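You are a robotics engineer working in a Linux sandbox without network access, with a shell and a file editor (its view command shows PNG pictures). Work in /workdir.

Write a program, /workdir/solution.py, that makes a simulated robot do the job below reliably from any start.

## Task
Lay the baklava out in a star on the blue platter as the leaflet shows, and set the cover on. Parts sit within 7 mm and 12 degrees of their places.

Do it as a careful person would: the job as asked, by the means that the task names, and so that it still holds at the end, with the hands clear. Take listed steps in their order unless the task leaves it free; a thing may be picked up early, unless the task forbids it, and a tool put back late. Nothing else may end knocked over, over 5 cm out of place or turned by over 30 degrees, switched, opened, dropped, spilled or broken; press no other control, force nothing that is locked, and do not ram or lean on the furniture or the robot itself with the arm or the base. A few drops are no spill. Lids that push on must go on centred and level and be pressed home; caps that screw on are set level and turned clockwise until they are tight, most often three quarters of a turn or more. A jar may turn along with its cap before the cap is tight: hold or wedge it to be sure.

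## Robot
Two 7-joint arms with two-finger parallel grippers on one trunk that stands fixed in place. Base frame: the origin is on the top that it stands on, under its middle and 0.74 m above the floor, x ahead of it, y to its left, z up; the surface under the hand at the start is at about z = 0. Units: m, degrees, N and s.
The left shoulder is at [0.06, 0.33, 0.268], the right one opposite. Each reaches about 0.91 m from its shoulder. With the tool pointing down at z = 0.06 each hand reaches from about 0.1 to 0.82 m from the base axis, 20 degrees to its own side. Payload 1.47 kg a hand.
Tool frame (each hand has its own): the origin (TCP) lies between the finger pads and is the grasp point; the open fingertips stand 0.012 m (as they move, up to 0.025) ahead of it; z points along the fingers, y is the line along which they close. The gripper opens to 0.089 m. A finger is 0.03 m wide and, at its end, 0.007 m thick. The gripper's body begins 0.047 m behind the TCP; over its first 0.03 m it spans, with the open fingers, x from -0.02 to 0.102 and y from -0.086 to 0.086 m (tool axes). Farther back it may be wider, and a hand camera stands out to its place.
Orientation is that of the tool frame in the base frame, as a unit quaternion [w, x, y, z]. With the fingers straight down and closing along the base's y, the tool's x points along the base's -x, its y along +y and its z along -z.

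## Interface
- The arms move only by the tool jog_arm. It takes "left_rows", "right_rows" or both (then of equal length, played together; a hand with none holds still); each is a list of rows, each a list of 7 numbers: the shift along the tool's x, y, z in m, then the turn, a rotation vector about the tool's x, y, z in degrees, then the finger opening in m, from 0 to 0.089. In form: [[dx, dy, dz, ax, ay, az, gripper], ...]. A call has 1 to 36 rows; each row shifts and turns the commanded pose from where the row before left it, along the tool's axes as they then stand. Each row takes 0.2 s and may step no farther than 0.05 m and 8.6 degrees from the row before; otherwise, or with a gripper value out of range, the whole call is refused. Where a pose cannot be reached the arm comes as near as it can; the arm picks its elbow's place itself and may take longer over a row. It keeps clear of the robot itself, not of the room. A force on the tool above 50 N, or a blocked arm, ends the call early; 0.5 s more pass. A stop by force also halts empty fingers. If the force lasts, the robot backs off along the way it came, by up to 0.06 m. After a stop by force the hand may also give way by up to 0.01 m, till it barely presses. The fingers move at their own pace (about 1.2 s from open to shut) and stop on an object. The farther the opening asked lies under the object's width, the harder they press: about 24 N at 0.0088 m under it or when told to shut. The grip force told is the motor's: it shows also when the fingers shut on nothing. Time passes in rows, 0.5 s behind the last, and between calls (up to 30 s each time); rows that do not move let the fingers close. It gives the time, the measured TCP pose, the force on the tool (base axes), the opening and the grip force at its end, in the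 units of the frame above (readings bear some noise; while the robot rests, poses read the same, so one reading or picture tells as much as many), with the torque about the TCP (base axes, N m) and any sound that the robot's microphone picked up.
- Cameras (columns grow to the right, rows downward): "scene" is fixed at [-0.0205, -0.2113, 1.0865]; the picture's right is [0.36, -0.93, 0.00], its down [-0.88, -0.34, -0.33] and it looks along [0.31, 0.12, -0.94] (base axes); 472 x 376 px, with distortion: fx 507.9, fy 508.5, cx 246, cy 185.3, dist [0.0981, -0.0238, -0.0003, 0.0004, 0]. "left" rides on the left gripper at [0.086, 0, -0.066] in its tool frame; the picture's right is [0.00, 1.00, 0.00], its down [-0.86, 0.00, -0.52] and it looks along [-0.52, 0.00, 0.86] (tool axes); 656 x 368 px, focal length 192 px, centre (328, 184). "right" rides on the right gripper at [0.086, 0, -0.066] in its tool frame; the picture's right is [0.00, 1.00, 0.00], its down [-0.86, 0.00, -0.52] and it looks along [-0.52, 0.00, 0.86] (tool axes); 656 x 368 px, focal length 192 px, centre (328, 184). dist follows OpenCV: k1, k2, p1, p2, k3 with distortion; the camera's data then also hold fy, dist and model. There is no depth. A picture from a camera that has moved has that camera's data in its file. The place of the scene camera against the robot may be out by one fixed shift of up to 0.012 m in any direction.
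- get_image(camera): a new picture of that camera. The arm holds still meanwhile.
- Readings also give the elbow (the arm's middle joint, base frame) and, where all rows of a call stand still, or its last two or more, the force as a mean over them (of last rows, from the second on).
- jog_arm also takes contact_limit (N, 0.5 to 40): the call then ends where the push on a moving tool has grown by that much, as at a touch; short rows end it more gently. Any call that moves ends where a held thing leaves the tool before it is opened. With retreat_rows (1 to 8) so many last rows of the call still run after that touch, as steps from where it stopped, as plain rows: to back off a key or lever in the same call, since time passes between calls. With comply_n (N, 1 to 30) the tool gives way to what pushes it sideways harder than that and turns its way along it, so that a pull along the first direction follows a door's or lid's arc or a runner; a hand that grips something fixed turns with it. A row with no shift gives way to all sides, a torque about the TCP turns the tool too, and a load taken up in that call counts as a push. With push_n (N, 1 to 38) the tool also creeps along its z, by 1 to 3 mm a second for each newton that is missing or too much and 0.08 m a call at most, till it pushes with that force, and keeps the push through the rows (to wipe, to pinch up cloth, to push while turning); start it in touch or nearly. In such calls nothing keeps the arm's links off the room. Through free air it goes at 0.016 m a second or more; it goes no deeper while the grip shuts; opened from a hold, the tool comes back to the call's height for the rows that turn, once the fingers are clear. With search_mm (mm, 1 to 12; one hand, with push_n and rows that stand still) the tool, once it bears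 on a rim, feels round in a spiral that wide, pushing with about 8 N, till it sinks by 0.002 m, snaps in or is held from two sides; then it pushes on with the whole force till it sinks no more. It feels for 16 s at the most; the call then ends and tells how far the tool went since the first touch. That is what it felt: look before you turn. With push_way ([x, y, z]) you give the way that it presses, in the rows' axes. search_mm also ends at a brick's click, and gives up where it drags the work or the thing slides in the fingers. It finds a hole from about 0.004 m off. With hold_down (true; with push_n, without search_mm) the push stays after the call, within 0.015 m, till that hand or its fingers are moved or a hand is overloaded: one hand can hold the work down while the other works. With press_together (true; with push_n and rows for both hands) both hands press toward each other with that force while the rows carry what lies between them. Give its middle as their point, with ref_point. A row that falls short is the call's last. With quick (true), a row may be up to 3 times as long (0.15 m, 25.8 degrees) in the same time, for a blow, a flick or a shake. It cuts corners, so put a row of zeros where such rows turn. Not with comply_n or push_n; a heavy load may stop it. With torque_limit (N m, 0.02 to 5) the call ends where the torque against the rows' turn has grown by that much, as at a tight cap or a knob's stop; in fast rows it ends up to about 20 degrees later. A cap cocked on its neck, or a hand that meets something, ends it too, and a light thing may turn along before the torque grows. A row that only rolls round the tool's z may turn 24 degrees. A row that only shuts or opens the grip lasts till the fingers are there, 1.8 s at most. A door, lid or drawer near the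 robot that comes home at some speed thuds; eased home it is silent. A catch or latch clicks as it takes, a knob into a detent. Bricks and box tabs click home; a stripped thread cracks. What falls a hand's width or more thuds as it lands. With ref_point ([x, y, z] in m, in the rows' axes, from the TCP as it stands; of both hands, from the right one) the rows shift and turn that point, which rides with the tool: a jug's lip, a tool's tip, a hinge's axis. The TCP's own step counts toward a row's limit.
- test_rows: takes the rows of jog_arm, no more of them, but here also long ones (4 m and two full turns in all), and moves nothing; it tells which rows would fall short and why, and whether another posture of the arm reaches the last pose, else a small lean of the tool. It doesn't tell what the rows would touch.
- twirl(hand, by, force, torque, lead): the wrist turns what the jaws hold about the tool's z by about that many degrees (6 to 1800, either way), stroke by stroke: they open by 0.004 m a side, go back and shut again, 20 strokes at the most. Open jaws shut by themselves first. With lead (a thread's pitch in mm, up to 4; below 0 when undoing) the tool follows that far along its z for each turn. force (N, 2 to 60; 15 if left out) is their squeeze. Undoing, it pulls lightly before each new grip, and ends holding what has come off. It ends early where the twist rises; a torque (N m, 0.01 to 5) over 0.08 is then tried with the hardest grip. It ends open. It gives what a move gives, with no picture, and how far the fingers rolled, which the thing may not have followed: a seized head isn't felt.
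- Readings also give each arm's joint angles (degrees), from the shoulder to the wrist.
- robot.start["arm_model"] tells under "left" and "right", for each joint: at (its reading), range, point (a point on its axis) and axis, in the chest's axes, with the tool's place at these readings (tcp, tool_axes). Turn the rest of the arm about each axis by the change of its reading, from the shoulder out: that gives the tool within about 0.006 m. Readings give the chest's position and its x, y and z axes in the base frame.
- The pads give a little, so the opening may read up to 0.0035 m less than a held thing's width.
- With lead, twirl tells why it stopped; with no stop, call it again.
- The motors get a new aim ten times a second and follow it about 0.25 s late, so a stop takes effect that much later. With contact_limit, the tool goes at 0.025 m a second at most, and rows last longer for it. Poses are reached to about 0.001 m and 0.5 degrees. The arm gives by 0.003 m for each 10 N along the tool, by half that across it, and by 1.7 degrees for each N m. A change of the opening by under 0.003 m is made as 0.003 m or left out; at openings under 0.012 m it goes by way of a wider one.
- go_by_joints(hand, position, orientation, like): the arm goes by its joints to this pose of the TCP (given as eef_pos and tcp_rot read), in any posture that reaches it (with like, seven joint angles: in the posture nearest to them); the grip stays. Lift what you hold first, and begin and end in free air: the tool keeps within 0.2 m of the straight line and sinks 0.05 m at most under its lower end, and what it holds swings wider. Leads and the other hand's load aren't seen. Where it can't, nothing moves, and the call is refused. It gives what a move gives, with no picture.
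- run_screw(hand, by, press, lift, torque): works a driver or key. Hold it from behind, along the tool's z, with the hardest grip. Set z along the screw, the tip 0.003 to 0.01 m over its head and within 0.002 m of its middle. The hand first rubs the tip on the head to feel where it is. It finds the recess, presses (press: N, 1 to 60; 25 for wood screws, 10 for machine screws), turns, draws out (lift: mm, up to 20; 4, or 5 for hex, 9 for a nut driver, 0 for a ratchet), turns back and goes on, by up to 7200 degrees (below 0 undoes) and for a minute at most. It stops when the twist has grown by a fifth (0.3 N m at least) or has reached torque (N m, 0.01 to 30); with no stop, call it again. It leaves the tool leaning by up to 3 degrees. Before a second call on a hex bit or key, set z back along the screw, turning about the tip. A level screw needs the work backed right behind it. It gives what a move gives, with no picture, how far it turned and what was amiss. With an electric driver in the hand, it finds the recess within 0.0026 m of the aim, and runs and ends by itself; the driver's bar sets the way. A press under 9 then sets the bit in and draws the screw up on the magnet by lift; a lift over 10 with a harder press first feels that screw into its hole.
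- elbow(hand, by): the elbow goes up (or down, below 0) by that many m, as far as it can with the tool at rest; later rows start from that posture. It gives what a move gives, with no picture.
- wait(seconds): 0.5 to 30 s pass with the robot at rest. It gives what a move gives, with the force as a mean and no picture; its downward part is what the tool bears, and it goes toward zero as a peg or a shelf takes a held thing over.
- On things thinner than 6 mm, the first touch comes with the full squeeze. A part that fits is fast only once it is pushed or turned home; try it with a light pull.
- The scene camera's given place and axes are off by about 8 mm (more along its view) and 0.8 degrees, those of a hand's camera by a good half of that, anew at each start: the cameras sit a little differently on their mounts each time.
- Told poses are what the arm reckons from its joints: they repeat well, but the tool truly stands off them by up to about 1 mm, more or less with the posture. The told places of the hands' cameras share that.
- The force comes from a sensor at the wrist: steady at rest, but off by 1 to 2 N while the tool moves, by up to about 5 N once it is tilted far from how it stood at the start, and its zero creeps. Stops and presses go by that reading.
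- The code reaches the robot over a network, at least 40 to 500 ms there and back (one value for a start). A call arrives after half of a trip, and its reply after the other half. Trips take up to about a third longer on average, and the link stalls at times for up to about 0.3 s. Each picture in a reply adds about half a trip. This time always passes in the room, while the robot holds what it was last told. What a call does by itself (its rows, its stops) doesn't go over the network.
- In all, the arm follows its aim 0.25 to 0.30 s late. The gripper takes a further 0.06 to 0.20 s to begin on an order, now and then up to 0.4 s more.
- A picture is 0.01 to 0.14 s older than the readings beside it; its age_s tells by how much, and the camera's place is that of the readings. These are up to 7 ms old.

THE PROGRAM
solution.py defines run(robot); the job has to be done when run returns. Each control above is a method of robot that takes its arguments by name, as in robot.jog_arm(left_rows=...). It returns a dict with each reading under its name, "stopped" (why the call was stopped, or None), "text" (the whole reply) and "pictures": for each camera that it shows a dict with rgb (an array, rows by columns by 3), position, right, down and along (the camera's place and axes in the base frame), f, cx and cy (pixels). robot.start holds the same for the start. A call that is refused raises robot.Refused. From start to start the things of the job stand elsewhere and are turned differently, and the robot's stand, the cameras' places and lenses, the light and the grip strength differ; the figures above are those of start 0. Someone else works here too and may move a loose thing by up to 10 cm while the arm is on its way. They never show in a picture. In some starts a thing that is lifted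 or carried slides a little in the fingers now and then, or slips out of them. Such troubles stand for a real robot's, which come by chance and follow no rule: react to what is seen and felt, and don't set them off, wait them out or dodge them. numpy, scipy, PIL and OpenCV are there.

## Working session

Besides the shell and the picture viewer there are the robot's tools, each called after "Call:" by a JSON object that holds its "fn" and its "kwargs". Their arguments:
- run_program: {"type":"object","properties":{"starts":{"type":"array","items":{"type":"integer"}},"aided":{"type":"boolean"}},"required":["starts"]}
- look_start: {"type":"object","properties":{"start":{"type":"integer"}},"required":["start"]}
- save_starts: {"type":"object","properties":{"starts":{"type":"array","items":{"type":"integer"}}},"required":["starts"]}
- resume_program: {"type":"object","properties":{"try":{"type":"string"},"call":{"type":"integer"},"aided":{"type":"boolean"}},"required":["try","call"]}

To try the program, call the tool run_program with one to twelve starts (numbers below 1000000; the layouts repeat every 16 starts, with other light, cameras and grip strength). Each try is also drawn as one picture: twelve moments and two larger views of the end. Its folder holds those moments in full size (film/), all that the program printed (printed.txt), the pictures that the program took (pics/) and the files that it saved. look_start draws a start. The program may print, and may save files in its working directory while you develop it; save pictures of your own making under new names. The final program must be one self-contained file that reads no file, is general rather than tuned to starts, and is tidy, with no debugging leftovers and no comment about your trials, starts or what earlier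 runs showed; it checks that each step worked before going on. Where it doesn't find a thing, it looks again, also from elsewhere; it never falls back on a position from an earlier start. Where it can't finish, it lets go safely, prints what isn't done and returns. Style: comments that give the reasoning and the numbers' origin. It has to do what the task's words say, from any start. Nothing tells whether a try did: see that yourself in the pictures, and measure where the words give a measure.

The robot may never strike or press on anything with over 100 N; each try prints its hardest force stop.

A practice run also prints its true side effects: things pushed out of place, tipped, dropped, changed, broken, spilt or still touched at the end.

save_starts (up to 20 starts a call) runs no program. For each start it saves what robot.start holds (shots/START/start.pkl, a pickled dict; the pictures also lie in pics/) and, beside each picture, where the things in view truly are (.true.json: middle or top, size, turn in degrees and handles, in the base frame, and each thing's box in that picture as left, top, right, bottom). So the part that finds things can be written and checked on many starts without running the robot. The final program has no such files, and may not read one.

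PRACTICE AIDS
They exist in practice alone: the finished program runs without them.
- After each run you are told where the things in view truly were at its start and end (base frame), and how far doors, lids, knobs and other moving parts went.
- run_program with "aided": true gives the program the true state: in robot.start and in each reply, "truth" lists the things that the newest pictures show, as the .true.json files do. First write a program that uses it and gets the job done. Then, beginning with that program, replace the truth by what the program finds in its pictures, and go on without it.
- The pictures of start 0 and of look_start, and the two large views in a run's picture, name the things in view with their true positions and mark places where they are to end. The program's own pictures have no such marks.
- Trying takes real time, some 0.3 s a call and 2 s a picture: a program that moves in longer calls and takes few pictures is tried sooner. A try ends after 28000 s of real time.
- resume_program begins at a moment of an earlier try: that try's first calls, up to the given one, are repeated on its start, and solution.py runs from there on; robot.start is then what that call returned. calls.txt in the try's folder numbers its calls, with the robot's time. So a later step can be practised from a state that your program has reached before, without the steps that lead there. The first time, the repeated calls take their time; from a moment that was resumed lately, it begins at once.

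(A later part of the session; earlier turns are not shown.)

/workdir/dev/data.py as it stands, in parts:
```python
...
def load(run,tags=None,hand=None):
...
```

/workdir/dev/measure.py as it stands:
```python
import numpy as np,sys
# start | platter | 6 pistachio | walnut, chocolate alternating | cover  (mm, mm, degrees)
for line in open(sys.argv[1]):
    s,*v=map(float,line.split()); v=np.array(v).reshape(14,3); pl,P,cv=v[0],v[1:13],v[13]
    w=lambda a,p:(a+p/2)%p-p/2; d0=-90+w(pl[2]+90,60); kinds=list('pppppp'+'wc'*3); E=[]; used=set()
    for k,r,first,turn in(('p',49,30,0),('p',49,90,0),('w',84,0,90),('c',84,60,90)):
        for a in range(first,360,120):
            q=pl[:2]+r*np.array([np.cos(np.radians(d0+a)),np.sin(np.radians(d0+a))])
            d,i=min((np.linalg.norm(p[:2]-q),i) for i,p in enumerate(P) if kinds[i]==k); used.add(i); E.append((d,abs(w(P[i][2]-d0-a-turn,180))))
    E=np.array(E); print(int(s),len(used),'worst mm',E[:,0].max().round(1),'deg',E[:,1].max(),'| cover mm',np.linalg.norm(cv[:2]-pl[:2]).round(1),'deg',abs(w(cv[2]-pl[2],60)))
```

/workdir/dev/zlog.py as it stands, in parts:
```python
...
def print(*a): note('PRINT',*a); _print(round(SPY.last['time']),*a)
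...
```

View /workdir/tmp/a.png

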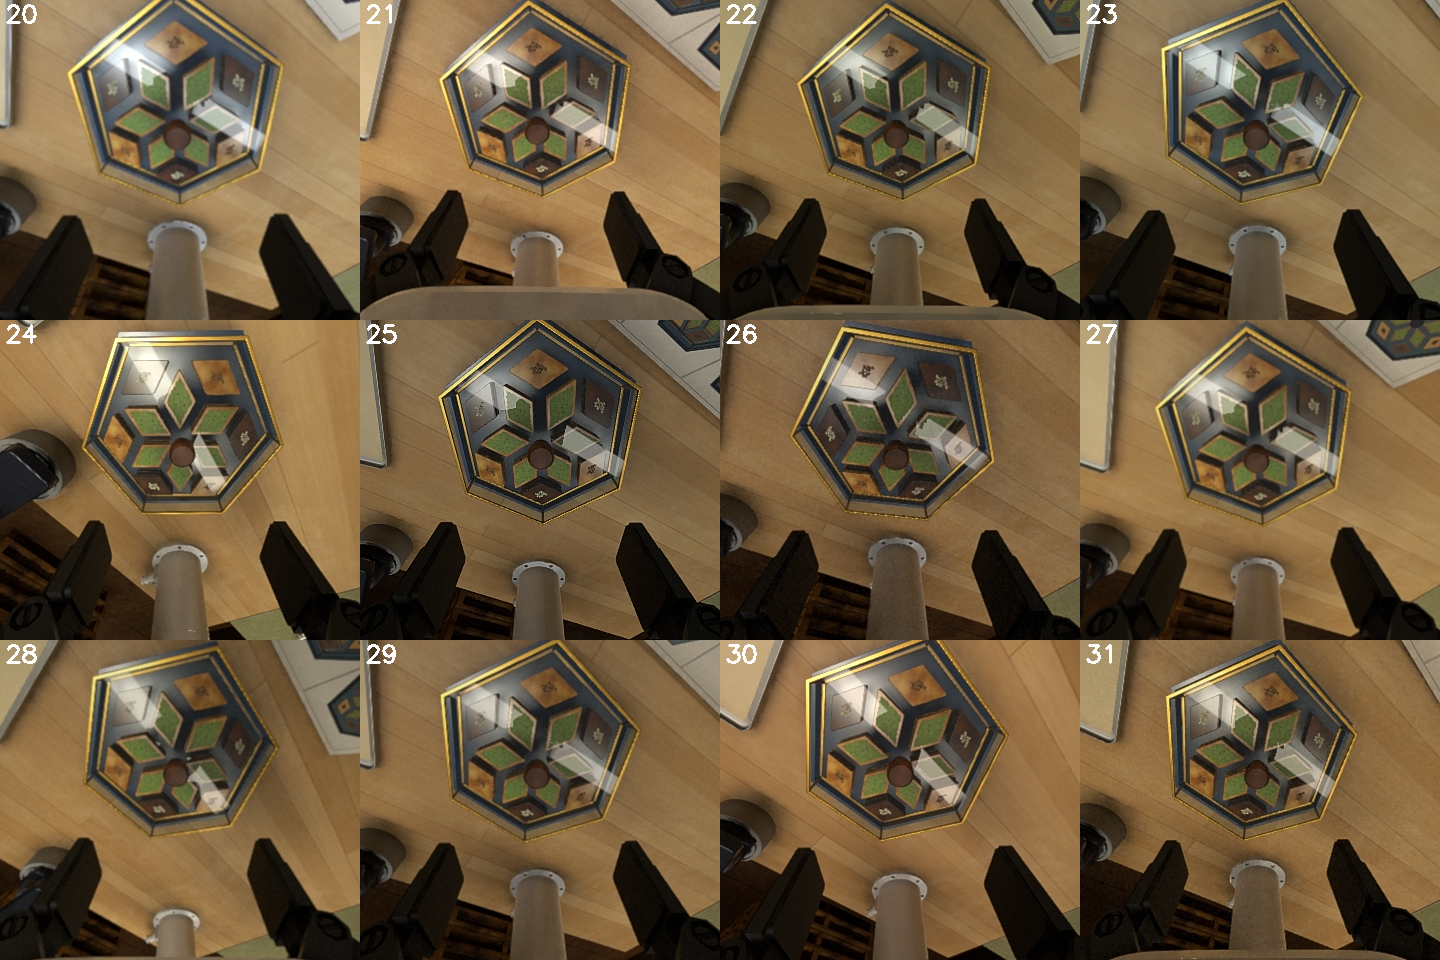

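Call:
{"fn": "run_program", "kwargs": {"starts": [32,33,34,35,4801,16002,48003,160008,320012,480010,640005,800009]}}

```text
start 32: the program ran to its end; ended at 715 s after 377 calls; force stops 0; side effects: none; picture: runs/031_start32/film.png
truly, at the start (base frame, m): six-sided platter middle [0.302, -0.154, 0.009], turned -93.0 degrees; pistachio baklava middle [0.182, 0.23, 0.017], turned -51.0 degrees; pistachio baklava middle [0.195, 0.152, 0.017], turned -51.0 degrees; pistachio baklava middle [0.207, 0.074, 0.017], turned -51.0 degrees; pistachio baklava middle [0.249, 0.241, 0.017], turned -51.0 degrees; pistachio baklava middle [0.262, 0.163, 0.017], turned -51.0 degrees; pistachio baklava middle [0.275, 0.085, 0.017], turned -51.0 degrees; walnut baklava middle [0.316, 0.252, 0.017], turned -51.0 degrees; chocolate baklava middle [0.384, 0.263, 0.017], turned -51.0 degrees; walnut baklava middle [0.329, 0.174, 0.017], turned -51.0 degrees; chocolate baklava middle [0.396, 0.185, 0.017], turned -51.0 degrees; walnut baklava middle [0.342, 0.096, 0.017], turned -51.0 degrees; chocolate baklava middle [0.409, 0.107, 0.017], turned -51.0 degrees; platter cover middle [0.245, -0.49, 0.042], turned 2.0 degrees; leaflet middle [0.593, -0.096, 0.133], turned -87.0 degrees; baklava tray middle [0.295, 0.168, 0.006], turned -81.0 degrees
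truly, at the end (base frame, m): six-sided platter middle [0.302, -0.154, 0.009], turned -93.0 degrees; pistachio baklava middle [0.276, -0.197, 0.02], turned -123.0 degrees; pistachio baklava middle [0.28, -0.11, 0.02], turned -63.0 degrees; pistachio baklava middle [0.253, -0.152, 0.02], turned -4.0 degrees; pistachio baklava middle [0.351, -0.155, 0.02], turned -3.0 degrees; pistachio baklava middle [0.328, -0.113, 0.02], turned -123.0 degrees; pistachio baklava middle [0.324, -0.199, 0.02], turned -63.0 degrees; walnut baklava middle [0.295, -0.241, 0.02], turned -3.0 degrees; chocolate baklava middle [0.305, -0.069, 0.02], turned -3.0 degrees; walnut baklava middle [0.23, -0.109, 0.02], turned -123.0 degrees; chocolate baklava middle [0.372, -0.202, 0.02], turned -123.0 degrees; walnut baklava middle [0.378, -0.115, 0.02], turned -63.0 degrees; chocolate baklava middle [0.225, -0.193, 0.02], turned -63.0 degrees; platter cover middle [0.302, -0.154, 0.049], turned 27.0 degrees; bag of walnuts middle [0.57, 0.57, 0.095], turned -102.0 degrees; bridge bar middle [0.405, 0.73, 0.005], turned -86.0 degrees
Looking again: the star is not as on the leaflet.
The star is laid out and the cover is on.

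start 33: the program ran to its end; ended at 592 s after 337 calls; force stops 0; side effects: none; picture: runs/031_start33/film.png
truly, at the start (base frame, m): six-sided platter middle [0.341, -0.098, 0.009], turned -92.0 degrees; pistachio baklava middle [0.187, 0.323, 0.017], turned -62.0 degrees; pistachio baklava middle [0.184, 0.244, 0.017], turned -62.0 degrees; pistachio baklava middle [0.181, 0.165, 0.017], turned -62.0 degrees; pistachio baklava middle [0.255, 0.32, 0.017], turned -62.0 degrees; pistachio baklava middle [0.252, 0.241, 0.017], turned -62.0 degrees; pistachio baklava middle [0.249, 0.162, 0.017], turned -62.0 degrees; walnut baklava middle [0.323, 0.317, 0.017], turned -62.0 degrees; chocolate baklava middle [0.391, 0.314, 0.017], turned -62.0 degrees; walnut baklava middle [0.32, 0.238, 0.017], turned -62.0 degrees; chocolate baklava middle [0.388, 0.235, 0.017], turned -62.0 degrees; walnut baklava middle [0.316, 0.159, 0.017], turned -62.0 degrees; chocolate baklava middle [0.384, 0.156, 0.017], turned -62.0 degrees; platter cover middle [0.367, -0.414, 0.042], turned 177.0 degrees; tea tin middle [0.59, 0.395, 0.058], turned -79.0 degrees; leaflet middle [0.592, 0.027, 0.133], turned -93.0 degrees
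truly, at the end (base frame, m): six-sided platter middle [0.341, -0.099, 0.009], turned -92.0 degrees; pistachio baklava middle [0.39, -0.1, 0.02], turned 178.0 degrees; pistachio baklava middle [0.315, -0.14, 0.02], turned -121.0 degrees; pistachio baklava middle [0.292, -0.098, 0.02], turned -2.0 degrees; pistachio baklava middle [0.316, -0.056, 0.02], turned -62.0 degrees; pistachio baklava middle [0.367, -0.055, 0.02], turned -122.0 degrees; pistachio baklava middle [0.363, -0.141, 0.02], turned -62.0 degrees; walnut baklava middle [0.417, -0.059, 0.02], turned -62.0 degrees; chocolate baklava middle [0.344, -0.012, 0.02], turned -2.0 degrees; walnut baklava middle [0.338, -0.184, 0.02], turned -2.0 degrees; chocolate baklava middle [0.265, -0.138, 0.02], turned -62.0 degrees; walnut baklava middle [0.27, -0.053, 0.02], turned -122.0 degrees; chocolate baklava middle [0.414, -0.143, 0.02], turned -122.0 degrees; platter cover middle [0.34, -0.098, 0.049], turned 148.0 degrees; bag of walnuts middle [0.57, 0.67, 0.095], turned -102.0 degrees; tea tin middle [0.59, 0.395, 0.058], turned -79.0 degrees
The star is laid out and the cover is on.

start 34: the program ran to its end; ended at 541 s after 346 calls; force stops 0; side effects: none; picture: runs/031_start34/film.png
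truly, at the start (base frame, m): six-sided platter middle [0.318, -0.164, 0.009], turned -85.0 degrees; pistachio baklava middle [0.199, 0.244, 0.017], turned -62.0 degrees; pistachio baklava middle [0.195, 0.165, 0.017], turned -62.0 degrees; pistachio baklava middle [0.192, 0.086, 0.017], turned -62.0 degrees; pistachio baklava middle [0.267, 0.241, 0.017], turned -62.0 degrees; pistachio baklava middle [0.263, 0.162, 0.017], turned -62.0 degrees; pistachio baklava middle [0.26, 0.083, 0.017], turned -62.0 degrees; walnut baklava middle [0.335, 0.238, 0.017], turned -62.0 degrees; chocolate baklava middle [0.402, 0.236, 0.017], turned -62.0 degrees; walnut baklava middle [0.331, 0.16, 0.017], turned -62.0 degrees; chocolate baklava middle [0.399, 0.157, 0.017], turned -62.0 degrees; walnut baklava middle [0.328, 0.081, 0.017], turned -62.0 degrees; chocolate baklava middle [0.396, 0.078, 0.017], turned -62.0 degrees; platter cover middle [0.25, -0.508, 0.042], turned 13.0 degrees; tea tin middle [0.59, 0.295, 0.058], turned -79.0 degrees; baklava tray middle [0.297, 0.161, 0.006], turned -92.0 degrees
truly, at the end (base frame, m): six-sided platter middle [0.318, -0.164, 0.009], turned -85.0 degrees; pistachio baklava middle [0.367, -0.159, 0.02], turned 5.0 degrees; pistachio baklava middle [0.299, -0.209, 0.02], turned -115.0 degrees; pistachio baklava middle [0.338, -0.12, 0.02], turned -115.0 degrees; pistachio baklava middle [0.289, -0.124, 0.02], turned -56.0 degrees; pistachio baklava middle [0.273, -0.171, 0.02], turned 5.0 degrees; pistachio baklava middle [0.347, -0.204, 0.02], turned -55.0 degrees; walnut baklava middle [0.326, -0.25, 0.02], turned 5.0 degrees; chocolate baklava middle [0.397, -0.201, 0.02], turned -116.0 degrees; walnut baklava middle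 [0.242, -0.129, 0.02], turned -115.0 degrees; chocolate baklava middle [0.248, -0.213, 0.02], turned -55.0 degrees; walnut baklava middle [0.386, -0.114, 0.02], turned -55.0 degrees; chocolate baklava middle [0.311, -0.079, 0.02], turned 5.0 degrees; platter cover middle [0.318, -0.165, 0.049], turned 35.0 degrees; bridge bar middle [0.405, 0.73, 0.005], turned -86.0 degrees; mill crank middle [0.251, 0.749, 0.022], turned -96.0 degrees
The star is laid out and the cover is on.

start 35: the program ran to its end; ended at 578 s after 343 calls; force stops 0; side effects: none; picture: runs/031_start35/film.png
truly, at the start (base frame, m): six-sided platter middle [0.291, -0.089, 0.009], turned -99.0 degrees; pistachio baklava middle [0.21, 0.34, 0.017], turned -66.0 degrees; pistachio baklava middle [0.202, 0.262, 0.017], turned -66.0 degrees; pistachio baklava middle [0.194, 0.183, 0.017], turned -66.0 degrees; pistachio baklava middle [0.278, 0.333, 0.017], turned -66.0 degrees; pistachio baklava middle [0.27, 0.255, 0.017], turned -66.0 degrees; pistachio baklava middle [0.262, 0.176, 0.017], turned -66.0 degrees; walnut baklava middle [0.346, 0.326, 0.017], turned -66.0 degrees; chocolate baklava middle [0.413, 0.319, 0.017], turned -66.0 degrees; walnut baklava middle [0.338, 0.248, 0.017], turned -66.0 degrees; chocolate baklava middle [0.405, 0.241, 0.017], turned -66.0 degrees; walnut baklava middle [0.329, 0.169, 0.017], turned -66.0 degrees; chocolate baklava middle [0.397, 0.162, 0.017], turned -66.0 degrees; platter cover middle [0.276, -0.425, 0.042], turned -64.0 degrees; leaflet middle [0.585, 0.005, 0.133], turned -90.0 degrees; tea tin middle [0.59, 0.395, 0.058], turned -79.0 degrees
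truly, at the end (base frame, m): six-sided platter middle [0.291, -0.089, 0.009], turned -99.0 degrees; pistachio baklava middle [0.34, -0.098, 0.02], turned -9.0 degrees; pistachio baklava middle [0.261, -0.127, 0.02], turned -128.0 degrees; pistachio baklava middle [0.321, -0.052, 0.02], turned -128.0 degrees; pistachio baklava middle [0.273, -0.043, 0.02], turned -69.0 degrees; pistachio baklava middle [0.244, -0.082, 0.02], turned -9.0 degrees; pistachio baklava middle [0.308, -0.136, 0.02], turned -69.0 degrees; walnut baklava middle [0.277, -0.175, 0.02], turned -9.0 degrees; chocolate baklava middle [0.358, -0.141, 0.02], turned -128.0 degrees; walnut baklava middle [0.225, -0.035, 0.02], turned -129.0 degrees; chocolate baklava middle [0.306, -0.005, 0.02], turned -9.0 degrees; walnut baklava middle [0.369, -0.058, 0.02], turned -69.0 degrees; chocolate baklava middle [0.211, -0.118, 0.02], turned -69.0 degrees; platter cover middle [0.291, -0.089, 0.049], turned -39.0 degrees; bag of walnuts middle [0.57, 0.67, 0.095], turned -102.0 degrees; tea tin middle [0.59, 0.395, 0.058], turned -79.0 degrees
The star is laid out and the cover is on.

start 4801: the program ran to its end; ended at 604 s after 364 calls; force stops 0; side effects: none; picture: runs/031_start4801/film.png
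truly, at the start (base frame, m): six-sided platter middle [0.341, -0.098, 0.009], turned -92.0 degrees; pistachio baklava middle [0.187, 0.323, 0.017], turned -62.0 degrees; pistachio baklava middle [0.184, 0.244, 0.017], turned -62.0 degrees; pistachio baklava middle [0.181, 0.165, 0.017], turned -62.0 degrees; pistachio baklava middle [0.255, 0.32, 0.017], turned -62.0 degrees; pistachio baklava middle [0.252, 0.241, 0.017], turned -62.0 degrees; pistachio baklava middle [0.248, 0.162, 0.017], turned -62.0 degrees; walnut baklava middle [0.323, 0.317, 0.017], turned -62.0 degrees; chocolate baklava middle [0.391, 0.314, 0.017], turned -62.0 degrees; walnut baklava middle [0.32, 0.238, 0.017], turned -62.0 degrees; chocolate baklava middle [0.388, 0.236, 0.017], turned -62.0 degrees; walnut baklava middle [0.316, 0.159, 0.017], turned -62.0 degrees; chocolate baklava middle [0.384, 0.157, 0.017], turned -62.0 degrees; platter cover middle [0.368, -0.414, 0.042], turned 177.0 degrees; tea tin middle [0.59, 0.395, 0.058], turned -79.0 degrees; leaflet middle [0.592, 0.028, 0.133], turned -93.0 degrees
truly, at the end (base frame, m): six-sided platter middle [0.341, -0.098, 0.009], turned -92.0 degrees; pistachio baklava middle [0.39, -0.102, 0.02], turned 179.0 degrees; pistachio baklava middle [0.316, -0.14, 0.02], turned -121.0 degrees; pistachio baklava middle [0.366, -0.055, 0.02], turned -122.0 degrees; pistachio baklava middle [0.316, -0.055, 0.02], turned -62.0 degrees; pistachio baklava middle [0.292, -0.097, 0.02], turned -1.0 degrees; pistachio baklava middle [0.363, -0.142, 0.02], turned -61.0 degrees; walnut baklava middle [0.268, -0.053, 0.02], turned -121.0 degrees; chocolate baklava middle [0.344, -0.013, 0.02], turned -1.0 degrees; walnut baklava middle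 [0.336, -0.184, 0.02], turned -1.0 degrees; chocolate baklava middle [0.414, -0.143, 0.02], turned -121.0 degrees; walnut baklava middle [0.416, -0.059, 0.02], turned -61.0 degrees; chocolate baklava middle [0.265, -0.138, 0.02], turned -61.0 degrees; platter cover middle [0.341, -0.099, 0.049], turned 148.0 degrees; leaflet middle [0.592, 0.028, 0.133], turned -93.0 degrees; tea tin middle [0.59, 0.395, 0.058], turned -79.0 degrees
The star is laid out and the cover is on.

start 16002: the program ran to its end; ended at 714 s after 368 calls; force stops 0; side effects: none; picture: runs/031_start16002/film.png
truly, at the start (base frame, m): six-sided platter middle [0.318, -0.164, 0.009], turned -85.0 degrees; pistachio baklava middle [0.195, 0.165, 0.017], turned -62.0 degrees; pistachio baklava middle [0.192, 0.086, 0.017], turned -62.0 degrees; pistachio baklava middle [0.267, 0.241, 0.017], turned -62.0 degrees; pistachio baklava middle [0.263, 0.162, 0.017], turned -62.0 degrees; pistachio baklava middle [0.26, 0.083, 0.017], turned -62.0 degrees; walnut baklava middle [0.335, 0.238, 0.017], turned -62.0 degrees; chocolate baklava middle [0.402, 0.236, 0.017], turned -62.0 degrees; walnut baklava middle [0.331, 0.16, 0.017], turned -62.0 degrees; chocolate baklava middle [0.399, 0.157, 0.017], turned -62.0 degrees; walnut baklava middle [0.328, 0.081, 0.017], turned -62.0 degrees; chocolate baklava middle [0.396, 0.078, 0.017], turned -62.0 degrees; platter cover middle [0.25, -0.508, 0.042], turned 13.0 degrees; leaflet middle [0.603, -0.194, 0.133], turned -95.0 degrees; tea tin middle [0.59, 0.295, 0.058], turned -79.0 degrees; baklava tray middle [0.297, 0.161, 0.006], turned -92.0 degrees
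truly, at the end (base frame, m): six-sided platter middle [0.318, -0.164, 0.009], turned -85.0 degrees; pistachio baklava middle [0.368, -0.16, 0.02], turned 5.0 degrees; pistachio baklava middle [0.295, -0.209, 0.02], turned -114.0 degrees; pistachio baklava middle [0.345, -0.205, 0.02], turned -55.0 degrees; pistachio baklava middle [0.287, -0.126, 0.02], turned -55.0 degrees; pistachio baklava middle [0.27, -0.168, 0.02], turned 5.0 degrees; pistachio baklava middle [0.336, -0.118, 0.02], turned -114.0 degrees; walnut baklava middle [0.325, -0.251, 0.02], turned 5.0 degrees; chocolate baklava middle [0.248, -0.214, 0.02], turned -55.0 degrees; walnut baklava middle [0.24, -0.128, 0.02], turned -115.0 degrees; chocolate baklava middle [0.396, -0.198, 0.02], turned -115.0 degrees; walnut baklava middle [0.387, -0.116, 0.02], turned -55.0 degrees; chocolate baklava middle [0.31, -0.079, 0.02], turned 5.0 degrees; platter cover middle [0.318, -0.165, 0.049], turned 35.0 degrees; bag of walnuts middle [0.57, 0.57, 0.095], turned -102.0 degrees; bridge bar middle [0.405, 0.73, 0.005], turned -86.0 degrees
Looking again: a pistachio piece is not where it was.
The star is laid out and the cover is on.

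start 48003: the program ran to its end; ended at 538 s after 337 calls; force stops 0; side effects: none; picture: runs/031_start48003/film.png
truly, at the start (base frame, m): six-sided platter middle [0.291, -0.089, 0.009], turned -99.0 degrees; pistachio baklava middle [0.21, 0.34, 0.017], turned -66.0 degrees; pistachio baklava middle [0.202, 0.262, 0.017], turned -66.0 degrees; pistachio baklava middle [0.194, 0.183, 0.017], turned -66.0 degrees; pistachio baklava middle [0.278, 0.333, 0.017], turned -66.0 degrees; pistachio baklava middle [0.27, 0.255, 0.017], turned -66.0 degrees; pistachio baklava middle [0.262, 0.176, 0.017], turned -66.0 degrees; walnut baklava middle [0.346, 0.326, 0.017], turned -66.0 degrees; chocolate baklava middle [0.413, 0.319, 0.017], turned -66.0 degrees; walnut baklava middle [0.338, 0.248, 0.017], turned -66.0 degrees; chocolate baklava middle [0.405, 0.241, 0.017], turned -66.0 degrees; walnut baklava middle [0.329, 0.169, 0.017], turned -66.0 degrees; chocolate baklava middle [0.397, 0.162, 0.017], turned -66.0 degrees; platter cover middle [0.276, -0.425, 0.042], turned -64.0 degrees; leaflet middle [0.585, 0.005, 0.133], turned -90.0 degrees; tea tin middle [0.59, 0.395, 0.058], turned -79.0 degrees
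truly, at the end (base frame, m): six-sided platter middle [0.291, -0.089, 0.009], turned -99.0 degrees; pistachio baklava middle [0.34, -0.099, 0.02], turned -9.0 degrees; pistachio baklava middle [0.261, -0.128, 0.02], turned -129.0 degrees; pistachio baklava middle [0.323, -0.051, 0.02], turned -129.0 degrees; pistachio baklava middle [0.274, -0.041, 0.02], turned -69.0 degrees; pistachio baklava middle [0.244, -0.082, 0.02], turned -9.0 degrees; pistachio baklava middle [0.308, -0.135, 0.02], turned -68.0 degrees; walnut baklava middle [0.277, -0.175, 0.02], turned -9.0 degrees; chocolate baklava middle [0.358, -0.141, 0.02], turned -129.0 degrees; walnut baklava middle [0.226, -0.035, 0.02], turned -129.0 degrees; chocolate baklava middle [0.211, -0.119, 0.02], turned -69.0 degrees; walnut baklava middle [0.37, -0.058, 0.02], turned -68.0 degrees; chocolate baklava middle [0.303, -0.005, 0.02], turned -9.0 degrees; platter cover middle [0.291, -0.089, 0.049], turned -39.0 degrees; bag of walnuts middle [0.57, 0.67, 0.095], turned -102.0 degrees; tea tin middle [0.59, 0.395, 0.058], turned -79.0 degrees
The star is laid out and the cover is on.

start 160008: the program ran to its end; ended at 639 s after 345 calls; force stops 0; side effects: none; picture: runs/031_start160008/film.png
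truly, at the start (base frame, m): six-sided platter middle [0.212, -0.076, 0.009], turned 90.0 degrees; pistachio baklava middle [0.184, 0.325, 0.017], turned -64.0 degrees; pistachio baklava middle [0.178, 0.246, 0.017], turned -64.0 degrees; pistachio baklava middle [0.172, 0.167, 0.017], turned -64.0 degrees; pistachio baklava middle [0.251, 0.32, 0.017], turned -64.0 degrees; pistachio baklava middle [0.245, 0.241, 0.017], turned -64.0 degrees; pistachio baklava middle [0.239, 0.162, 0.017], turned -64.0 degrees; walnut baklava middle [0.319, 0.315, 0.017], turned -64.0 degrees; chocolate baklava middle [0.387, 0.309, 0.017], turned -64.0 degrees; walnut baklava middle [0.313, 0.236, 0.017], turned -64.0 degrees; chocolate baklava middle [0.381, 0.231, 0.017], turned -64.0 degrees; walnut baklava middle [0.307, 0.157, 0.017], turned -64.0 degrees; chocolate baklava middle [0.375, 0.152, 0.017], turned -64.0 degrees; platter cover middle [0.308, -0.423, 0.042], turned -18.0 degrees; tea tin middle [0.59, 0.395, 0.058], turned -79.0 degrees; leaflet middle [0.592, -0.062, 0.133], turned -93.0 degrees
truly, at the end (base frame, m): six-sided platter middle [0.212, -0.076, 0.009], turned 90.0 degrees; pistachio baklava middle [0.263, -0.077, 0.02], turned 0.0 degrees; pistachio baklava middle [0.186, -0.119, 0.02], turned -120.0 degrees; pistachio baklava middle [0.237, -0.034, 0.02], turned -121.0 degrees; pistachio baklava middle [0.189, -0.032, 0.02], turned -60.0 degrees; pistachio baklava middle [0.164, -0.075, 0.02], turned 0.0 degrees; pistachio baklava middle [0.236, -0.119, 0.02], turned -61.0 degrees; walnut baklava middle [0.139, -0.033, 0.02], turned -120.0 degrees; chocolate baklava middle [0.138, -0.118, 0.02], turned -60.0 degrees; walnut baklava middle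 [0.213, -0.161, 0.02], turned 0.0 degrees; chocolate baklava middle [0.287, -0.117, 0.02], turned -120.0 degrees; walnut baklava middle [0.288, -0.034, 0.02], turned -61.0 degrees; chocolate baklava middle [0.212, 0.01, 0.02], turned 0.0 degrees; platter cover middle [0.213, -0.075, 0.049], turned -30.0 degrees; bag of walnuts middle [0.57, 0.67, 0.095], turned -102.0 degrees; tea tin middle [0.59, 0.395, 0.058], turned -79.0 degrees
The star is laid out and the cover is on.

start 320012: the program ran to its end; ended at 754 s after 406 calls; force stops 0; side effects: none; picture: runs/031_start320012/film.png
truly, at the start (base frame, m): six-sided platter middle [0.345, 0.032, 0.009], turned -87.0 degrees; pistachio baklava middle [0.173, 0.417, 0.017], turned -55.0 degrees; pistachio baklava middle [0.179, 0.339, 0.017], turned -55.0 degrees; pistachio baklava middle [0.186, 0.26, 0.017], turned -55.0 degrees; pistachio baklava middle [0.241, 0.423, 0.017], turned -55.0 degrees; pistachio baklava middle [0.247, 0.344, 0.017], turned -55.0 degrees; pistachio baklava middle [0.254, 0.265, 0.017], turned -55.0 degrees; walnut baklava middle [0.308, 0.428, 0.017], turned -55.0 degrees; chocolate baklava middle [0.376, 0.434, 0.017], turned -55.0 degrees; walnut baklava middle [0.315, 0.35, 0.017], turned -55.0 degrees; chocolate baklava middle [0.383, 0.355, 0.017], turned -55.0 degrees; walnut baklava middle [0.321, 0.271, 0.017], turned -55.0 degrees; chocolate baklava middle [0.389, 0.277, 0.017], turned -55.0 degrees; platter cover middle [0.289, -0.3, 0.042], turned 1.0 degrees; leaflet middle [0.606, 0.106, 0.133], turned -86.0 degrees; mill crank middle [0.251, 0.949, 0.022], turned -96.0 degrees
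truly, at the end (base frame, m): six-sided platter middle [0.345, 0.032, 0.009], turned -87.0 degrees; pistachio baklava middle [0.395, 0.035, 0.02], turned 3.0 degrees; pistachio baklava middle [0.32, -0.012, 0.02], turned -117.0 degrees; pistachio baklava middle [0.319, 0.075, 0.02], turned -57.0 degrees; pistachio baklava middle [0.368, 0.075, 0.02], turned -117.0 degrees; pistachio baklava middle [0.297, 0.03, 0.02], turned 3.0 degrees; pistachio baklava middle [0.372, -0.01, 0.02], turned -56.0 degrees; walnut baklava middle [0.269, 0.071, 0.02], turned -117.0 degrees; chocolate baklava middle [0.422, -0.005, 0.02], turned -116.0 degrees; walnut baklava middle [0.35, -0.054, 0.02], turned 3.0 degrees; chocolate baklava middle [0.273, -0.015, 0.02], turned -57.0 degrees; walnut baklava middle [0.417, 0.078, 0.02], turned -57.0 degrees; chocolate baklava middle [0.339, 0.117, 0.02], turned 3.0 degrees; platter cover middle [0.346, 0.032, 0.049], turned -27.0 degrees; tea tin middle [0.59, 0.495, 0.058], turned -79.0 degrees; leaflet middle [0.606, 0.106, 0.133], turned -86.0 degrees
Looking again: a pistachio piece is not where it was.
Looking again: the load slipped out of the fingers.
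The star is laid out and the cover is on.

start 480010: the program ran to its end; ended at 563 s after 339 calls; force stops 0; side effects: none; picture: runs/031_start480010/film.png
truly, at the start (base frame, m): six-sided platter middle [0.291, -0.194, 0.009], turned -67.0 degrees; pistachio baklava middle [0.177, 0.243, 0.017], turned -60.0 degrees; pistachio baklava middle [0.176, 0.164, 0.017], turned -60.0 degrees; pistachio baklava middle [0.175, 0.085, 0.017], turned -60.0 degrees; pistachio baklava middle [0.245, 0.242, 0.017], turned -60.0 degrees; pistachio baklava middle [0.244, 0.163, 0.017], turned -60.0 degrees; pistachio baklava middle [0.243, 0.084, 0.017], turned -60.0 degrees; walnut baklava middle [0.313, 0.242, 0.017], turned -60.0 degrees; chocolate baklava middle [0.381, 0.241, 0.017], turned -60.0 degrees; walnut baklava middle [0.312, 0.163, 0.017], turned -60.0 degrees; chocolate baklava middle [0.38, 0.162, 0.017], turned -60.0 degrees; walnut baklava middle [0.311, 0.084, 0.017], turned -60.0 degrees; chocolate baklava middle [0.379, 0.083, 0.017], turned -60.0 degrees; platter cover middle [0.264, -0.549, 0.042], turned 152.0 degrees; leaflet middle [0.592, -0.171, 0.133], turned -86.0 degrees; baklava tray middle [0.278, 0.163, 0.006], turned -90.0 degrees
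truly, at the end (base frame, m): six-sided platter middle [0.291, -0.194, 0.009], turned -67.0 degrees; pistachio baklava middle [0.338, -0.175, 0.02], turned 23.0 degrees; pistachio baklava middle [0.25, -0.166, 0.02], turned -37.0 degrees; pistachio baklava middle [0.33, -0.223, 0.02], turned -37.0 degrees; pistachio baklava middle [0.284, -0.243, 0.02], turned -97.0 degrees; pistachio baklava middle [0.247, -0.212, 0.02], turned 23.0 degrees; pistachio baklava middle [0.297, -0.145, 0.02], turned -97.0 degrees; walnut baklava middle [0.325, -0.272, 0.02], turned 23.0 degrees; chocolate baklava middle [0.239, -0.263, 0.02], turned -37.0 degrees; walnut baklava middle [0.207, -0.183, 0.02], turned -97.0 degrees; chocolate baklava middle [0.376, -0.203, 0.02], turned -97.0 degrees; walnut baklava middle [0.344, -0.126, 0.02], turned -37.0 degrees; chocolate baklava middle [0.259, -0.115, 0.02], turned 23.0 degrees; platter cover middle [0.292, -0.193, 0.049], turned 172.0 degrees; bag of walnuts middle [0.57, 0.57, 0.095], turned -102.0 degrees; bridge bar middle [0.405, 0.73, 0.005], turned -86.0 degrees
The star is laid out and the cover is on.

start 640005: the program ran to its end; ended at 620 s after 368 calls; force stops 0; side effects: none; picture: runs/031_start640005/film.png
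truly, at the start (base frame, m): six-sided platter middle [0.35, -0.169, 0.009], turned -87.0 degrees; pistachio baklava middle [0.23, 0.259, 0.017], turned -64.0 degrees; pistachio baklava middle [0.224, 0.18, 0.017], turned -64.0 degrees; pistachio baklava middle [0.218, 0.101, 0.017], turned -64.0 degrees; pistachio baklava middle [0.298, 0.254, 0.017], turned -64.0 degrees; pistachio baklava middle [0.292, 0.175, 0.017], turned -64.0 degrees; pistachio baklava middle [0.286, 0.096, 0.017], turned -64.0 degrees; walnut baklava middle [0.366, 0.249, 0.017], turned -64.0 degrees; chocolate baklava middle [0.433, 0.243, 0.017], turned -64.0 degrees; walnut baklava middle [0.36, 0.17, 0.017], turned -64.0 degrees; chocolate baklava middle [0.427, 0.165, 0.017], turned -64.0 degrees; walnut baklava middle [0.354, 0.091, 0.017], turned -64.0 degrees; chocolate baklava middle [0.421, 0.086, 0.017], turned -64.0 degrees; platter cover middle [0.284, -0.574, 0.042], turned -171.0 degrees; leaflet middle [0.603, -0.17, 0.133], turned -91.0 degrees; baklava tray middle [0.326, 0.172, 0.006], turned -94.0 degrees
truly, at the end (base frame, m): six-sided platter middle [0.35, -0.169, 0.009], turned -87.0 degrees; pistachio baklava middle [0.399, -0.167, 0.02], turned -178.0 degrees; pistachio baklava middle [0.329, -0.214, 0.02], turned -116.0 degrees; pistachio baklava middle [0.371, -0.126, 0.02], turned -117.0 degrees; pistachio baklava middle [0.322, -0.13, 0.02], turned -56.0 degrees; pistachio baklava middle [0.301, -0.173, 0.02], turned 3.0 degrees; pistachio baklava middle [0.376, -0.211, 0.02], turned -55.0 degrees; walnut baklava middle [0.421, -0.123, 0.02], turned -56.0 degrees; chocolate baklava middle [0.427, -0.208, 0.02], turned -116.0 degrees; walnut baklava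 middle [0.356, -0.256, 0.02], turned 4.0 degrees; chocolate baklava middle [0.278, -0.216, 0.02], turned -56.0 degrees; walnut baklava middle [0.274, -0.131, 0.02], turned -116.0 degrees; chocolate baklava middle [0.344, -0.084, 0.02], turned 4.0 degrees; platter cover middle [0.35, -0.17, 0.049], turned -147.0 degrees; bag of walnuts middle [0.57, 0.57, 0.095], turned -102.0 degrees; bridge bar middle [0.405, 0.73, 0.005], turned -86.0 degrees
Looking again: the hand was held up on its way.
Looking again: the hand was held up on its way.
The star is laid out and the cover is on.

start 800009: the program ran to its end; ended at 789 s after 440 calls; force stops 0; side effects: none; picture: runs/031_start800009/film.png
truly, at the start (base frame, m): six-sided platter middle [0.356, -0.162, 0.009], turned -88.0 degrees; pistachio baklava middle [0.184, 0.24, 0.017], turned -47.0 degrees; pistachio baklava middle [0.202, 0.163, 0.017], turned -47.0 degrees; pistachio baklava middle [0.22, 0.086, 0.017], turned -47.0 degrees; pistachio baklava middle [0.25, 0.256, 0.017], turned -47.0 degrees; pistachio baklava middle [0.268, 0.179, 0.017], turned -47.0 degrees; pistachio baklava middle [0.286, 0.102, 0.017], turned -47.0 degrees; walnut baklava middle [0.316, 0.271, 0.017], turned -47.0 degrees; chocolate baklava middle [0.382, 0.287, 0.017], turned -47.0 degrees; walnut baklava middle [0.334, 0.194, 0.017], turned -47.0 degrees; chocolate baklava middle [0.4, 0.21, 0.017], turned -47.0 degrees; walnut baklava middle [0.352, 0.117, 0.017], turned -47.0 degrees; chocolate baklava middle [0.419, 0.133, 0.017], turned -47.0 degrees; platter cover middle [0.235, -0.537, 0.042], turned 106.0 degrees; leaflet middle [0.602, -0.176, 0.133], turned -91.0 degrees; tea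 tin middle [0.59, 0.295, 0.058], turned -79.0 degrees
truly, at the end (base frame, m): six-sided platter middle [0.356, -0.162, 0.009], turned -88.0 degrees; pistachio baklava middle [0.404, -0.16, 0.02], turned -179.0 degrees; pistachio baklava middle [0.329, -0.121, 0.02], turned -58.0 degrees; pistachio baklava middle [0.306, -0.163, 0.02], turned 1.0 degrees; pistachio baklava middle [0.329, -0.205, 0.02], turned -118.0 degrees; pistachio baklava middle [0.377, -0.119, 0.02], turned -118.0 degrees; pistachio baklava middle [0.381, -0.205, 0.02], turned -59.0 degrees; walnut baklava middle [0.427, -0.118, 0.02], turned -58.0 degrees; chocolate baklava middle [0.284, -0.208, 0.02], turned -58.0 degrees; walnut baklava middle [0.278, -0.122, 0.02], turned -119.0 degrees; chocolate baklava middle [0.431, -0.204, 0.02], turned -119.0 degrees; walnut baklava middle [0.357, -0.248, 0.02], turned 2.0 degrees; chocolate baklava middle [0.354, -0.077, 0.02], turned 2.0 degrees; platter cover middle [0.356, -0.162, 0.049], turned 92.0 degrees; bag of walnuts middle [0.57, 0.57, 0.095], turned -102.0 degrees; bridge bar middle [0.405, 0.73, 0.005], turned -86.0 degrees
Looking again: the load slipped out of the fingers.
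Looking again: the load slipped out of the fingers.
The star is laid out and the cover is on.
```

```bash
cd /workdir/dev; cat > r031.txt <<'EOF'
32 302 -154 -93 276 -197 -123 280 -110 -63 253 -152 -4 351 -155 -3 328 -113 -123 324 -199 -63 295 -241 -3 305 -69 -3 230 -109 -123 372 -202 -123 378 -115 -63 225 -193 -63 302 -154 27
33 341 -99 -92 390 -100 178 315 -140 -121 292 -98 -2 316 -56 -62 367 -55 -122 363 -141 -62 417 -59 -62 344 -12 -2 338 -184 -2 265 -138 -62 270 -53 -122 414 -143 -122 340 -98 148
34 318 -164 -85 367 -159 5 299 -209 -115 338 -120 -115 289 -124 -56 273 -171 5 347 -204 -55 326 -250 5 397 -201 -116 242 -129 -115 248 -213 -55 386 -114 -55 311 -79 5 318 -165 35
35 291 -89 -99 340 -98 -9 261 -127 -128 321 -52 -128 273 -43 -69 244 -82 -9 308 -136 -69 277 -175 -9 358 -141 -128 225 -35 -129 306 -5 -9 369 -58 -69 211 -118 -69 291 -89 -39
4801 341 -98 -92 390 -102 179 316 -140 -121 366 -55 -122 316 -55 -62 292 -97 -1 363 -142 -61 268 -53 -121 344 -13 -1 336 -184 -1 414 -143 -121 416 -59 -61 265 -138 -61 341 -99 148
16002 318 -164 -85 368 -160 5 295 -209 -114 345 -205 -55 287 -126 -55 270 -168 5 336 -118 -114 325 -251 5 248 -214 -55 240 -128 -115 396 -198 -115 387 -116 -55 310 -79 5 318 -165 35
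48003 291 -89 -99 340 -99 -9 261 -128 -129 323 -51 -129 274 -41 -69 244 -82 -9 308 -135 -68 277 -175 -9 358 -141 -129 226 -35 -129 211 -119 -69 370 -58 -68 303 -5 -9 291 -89 -39
160008 212 -76 90 263 -77 0 186 -119 -120 237 -34 -121 189 -32 -60 164 -75 0 236 -119 -61 139 -33 -120 138 -118 -60 213 -161 0 287 -117 -120 288 -34 -61 212 10 0 213 -75 -30
320012 345 32 -87 395 35 3 320 -12 -117 319 75 -57 368 75 -117 297 30 3 372 -10 -56 269 71 -117 422 -5 -116 350 -54 3 273 -15 -57 417 78 -57 339 117 3 346 32 -27
480010 291 -194 -67 338 -175 23 250 -166 -37 330 -223 -37 284 -243 -97 247 -212 23 297 -145 -97 325 -272 23 239 -263 -37 207 -183 -97 376 -203 -97 344 -126 -37 259 -115 23 292 -193 172
640005 350 -169 -87 399 -167 -178 329 -214 -116 371 -126 -117 322 -130 -56 301 -173 3 376 -211 -55 421 -123 -56 427 -208 -116 356 -256 4 278 -216 -56 274 -131 -116 344 -84 4 350 -170 -147
800009 356 -162 -88 404 -160 -179 329 -121 -58 306 -163 1 329 -205 -118 377 -119 -118 381 -205 -59 427 -118 -58 284 -208 -58 278 -122 -119 431 -204 -119 357 -248 2 354 -77 2 356 -162 92
EOF
python measure.py r031.txt; cd ../runs/031_start640005; cat printed.txt; head -30 calls.txt | cut -c1-200; grep -v -E 's (jog_arm|get_image|test_rows|go_by_joints)$' calls.txt | cut -c1-200 | head; python - <<'EOF'
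import glob,json
for f in sorted(glob.glob('pics/*.json'))[:18]:
    if 'true' in f: continue
    j=json.load(open(f)); print(f,j.get('position'))
EOF
```

```text
32 12 worst mm 4.1 deg 1.0 | cover mm 0.0 deg 0.0
33 12 worst mm 3.1 deg 1.0 | cover mm 1.4 deg 0.0
34 12 worst mm 4.7 deg 1.0 | cover mm 1.0 deg 0.0
35 12 worst mm 3.2 deg 1.0 | cover mm 0.0 deg 0.0
4801 12 worst mm 2.9 deg 1.0 | cover mm 1.0 deg 0.0
16002 12 worst mm 3.6 deg 1.0 | cover mm 1.0 deg 0.0
48003 12 worst mm 3.2 deg 1.0 | cover mm 0.0 deg 0.0
160008 12 worst mm 3.3 deg 1.0 | cover mm 1.4 deg 0.0
320012 12 worst mm 2.8 deg 1.0 | cover mm 1.0 deg 0.0
480010 12 worst mm 2.6 deg 0.0 | cover mm 1.4 deg 1.0
640005 12 worst mm 3.5 deg 2.0 | cover mm 1.0 deg 0.0
800009 12 worst mm 4.0 deg 1.0 | cover mm 0.0 deg 0.0
Looking again: the hand was held up on its way.
Looking again: the hand was held up on its way.
The star is laid out and the cover is on.
1 1.0 s jog_arm
2 2.1 s jog_arm
3 7.0 s jog_arm
4 10.3 s jog_arm
5 10.4 s get_image
6 14.6 s jog_arm
7 14.7 s get_image
8 18.8 s jog_arm
9 18.9 s get_image
10 20.8 s jog_arm
11 20.9 s get_image
12 25.1 s jog_arm
13 25.2 s get_image
14 29.4 s jog_arm
15 29.5 s get_image
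16 36.7 s jog_arm
17 36.8 s get_image
18 41.0 s jog_arm
19 41.1 s get_image
20 45.3 s jog_arm
21 45.4 s get_image
22 46.5 s jog_arm
23 48.5 s go_by_joints
24 51.7 s test_rows
25 59.0 s jog_arm
26 60.2 s jog_arm
27 60.4 s get_image
28 61.6 s jog_arm
29 63.9 s jog_arm
30 65.7 s jog_arm
pics/000_left.json [0.3293, 0.2015, 0.3324]
pics/000_right.json [0.342, -0.173, 0.3622]
pics/000_scene.json [-0.0497, -1.0978, 0.4685]
pics/006_left.json [0.2259, -0.1231, 0.2561]
pics/009_left.json [0.3535, -0.1763, 0.2557]
pics/011_left.json [0.3716, -0.0385, 0.2558]
pics/014_left.json [0.411, -0.1083, 0.2554]
pics/016_left.json [0.3926, -0.2464, 0.2554]
pics/019_left.json [0.2647, -0.1936, 0.2558]
pics/022_left.json [0.287, 0.0985, 0.2758]
pics/024_left.json [0.4251, 0.1154, 0.2757]
pics/027_left.json [0.3731, 0.2438, 0.2761]
pics/035_left.json [0.2797, 0.008, 0.1356]
pics/049_left.json [0.3819, -0.2972, 0.1521]
pics/059_left.json [0.3825, -0.2981, 0.1668]
pics/064_left.json [0.211, 0.0142, 0.1357]
pics/077_left.json [0.2997, -0.1737, 0.1522]
pics/087_left.json [0.2992, -0.1742, 0.1665]
```

View /workdir/runs/031_start640005/film.png

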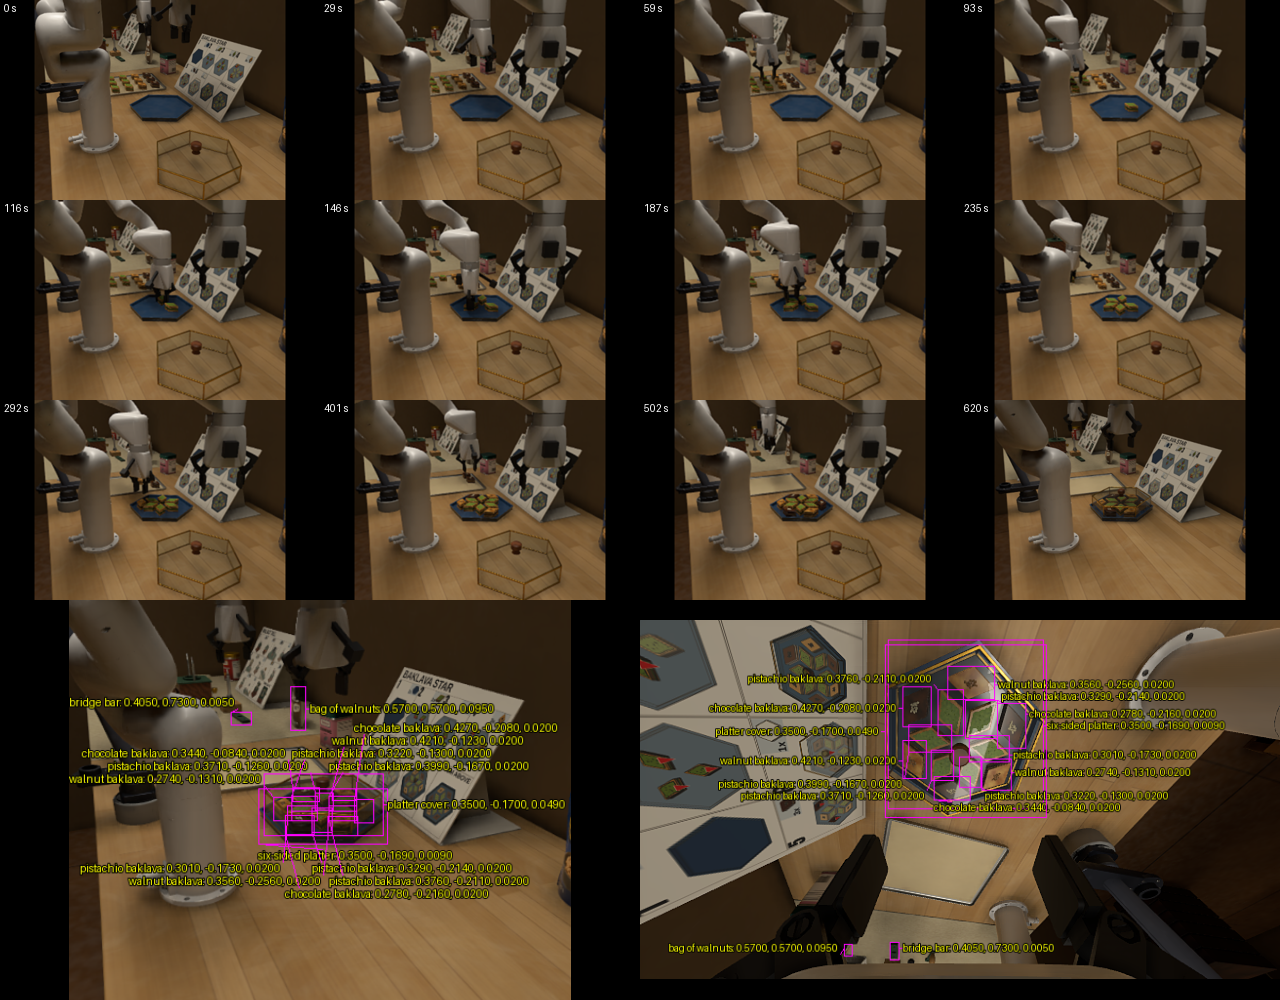

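```bash
cd /workdir/runs; python - <<'EOF'
import glob,json
for r,a in(('031_start640005',40),('031_start32',44)):
    print(r); F=[f for f in sorted(glob.glob(r+'/pics/*.json')) if 'true' not in f][a:]
    print(' '.join(f.split('/')[-1][:5]+str([round(x*1e3) for x in json.load(open(f))['position']]).replace(' ','') for f in F))
EOF
sed -n '305,352p' 031_start640005/calls.txt | awk '{printf "%s:%s:%s ",$1,$2,substr($4,1,2)}'; echo; cat 031_start32/pics/006_left.json
```

```text
031_start640005
284_l[424,-125,154] 292_l[423,-122,167] 297_l[419,78,136] 308_l[289,-305,155] 317_l[284,-303,167] 321_l[475,212,165] 333_l[433,-258,183] 341_l[429,-250,192] 347_l[266,-194,257] 349_l[394,-245,256] 353_l[411,-108,256] 355_l[350,256,276] 358_l[402,128,276] 362_l[264,111,276] 365_r[290,-107,255] 369_r[425,-130,257] 372_r[369,-255,257] 376_r[286,-561,286] 378_r[423,-544,287] 382_r[371,-417,286] 384_r[329,-501,286] 386_r[341,-639,286] 389_r[206,-614,286] 392_r[314,-494,206] 400_r[343,-84,205] 408_r[289,-108,287] 410_r[425,-128,287] 412_r[371,-255,286]
031_start32
320_l[381,-29,167] 324_l[380,271,135] 336_l[449,-161,154] 344_l[448,-162,166] 349_r[234,-98,256] 351_r[372,-102,257] 353_r[334,-234,257] 360_l[222,-173,257] 362_l[341,-231,257] 366_l[367,-97,257] 368_l[324,250,276] 370_l[366,119,276] 375_l[228,112,276] 378_r[234,-98,256] 382_r[371,-102,257] 384_r[332,-233,257] 389_r[238,-542,287] 391_r[376,-530,286] 395_r[329,-401,286] 397_r[287,-415,286] 399_r[314,-550,287] 401_r[178,-542,286] 405_r[284,-414,207] 413_r[308,-67,206] 420_r[235,-100,286] 423_r[372,-103,286] 425_r[333,-235,286]
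305:484.6:jo 306:484.7:ge 307:485.9:jo 308:487.6:go 309:491.7:jo 310:491.8:ge 311:498.1:jo 312:498.2:ge 313:502.4:jo 314:502.5:ge 315:503.7:jo 316:505.5:go 317:509.6:jo 318:509.7:ge 319:517.8:jo 320:521.0:jo 321:521.2:ge 322:522.4:jo 323:523.9:go 324:528.0:jo 325:528.1:ge 326:532.3:jo 327:532.4:ge 328:533.6:jo 329:535.1:go 330:541.6:jo 331:541.7:ge 332:545.9:jo 333:546.0:ge 334:547.2:jo 335:548.9:go 336:553.0:jo 337:553.1:ge 338:555.5:jo 339:555.6:ge 340:559.8:jo 341:559.9:ge 342:564.1:jo 343:564.2:ge 344:572.8:jo 345:574.5:jo 346:574.6:ge 347:575.8:jo 348:578.1:jo 349:580.0:jo 350:582.0:jo 351:583.1:jo 352:588.8:jo 
{"position": [0.2256, -0.1224, 0.2552], "right": [-0.2575, 0.9663, -0.0004], "down": [0.8255, 0.2201, 0.5197], "along": [0.5023, 0.1335, -0.8544], "f": 191.5, "cx": 328.0, "cy": 184.0, "age_s": 0.047}
```

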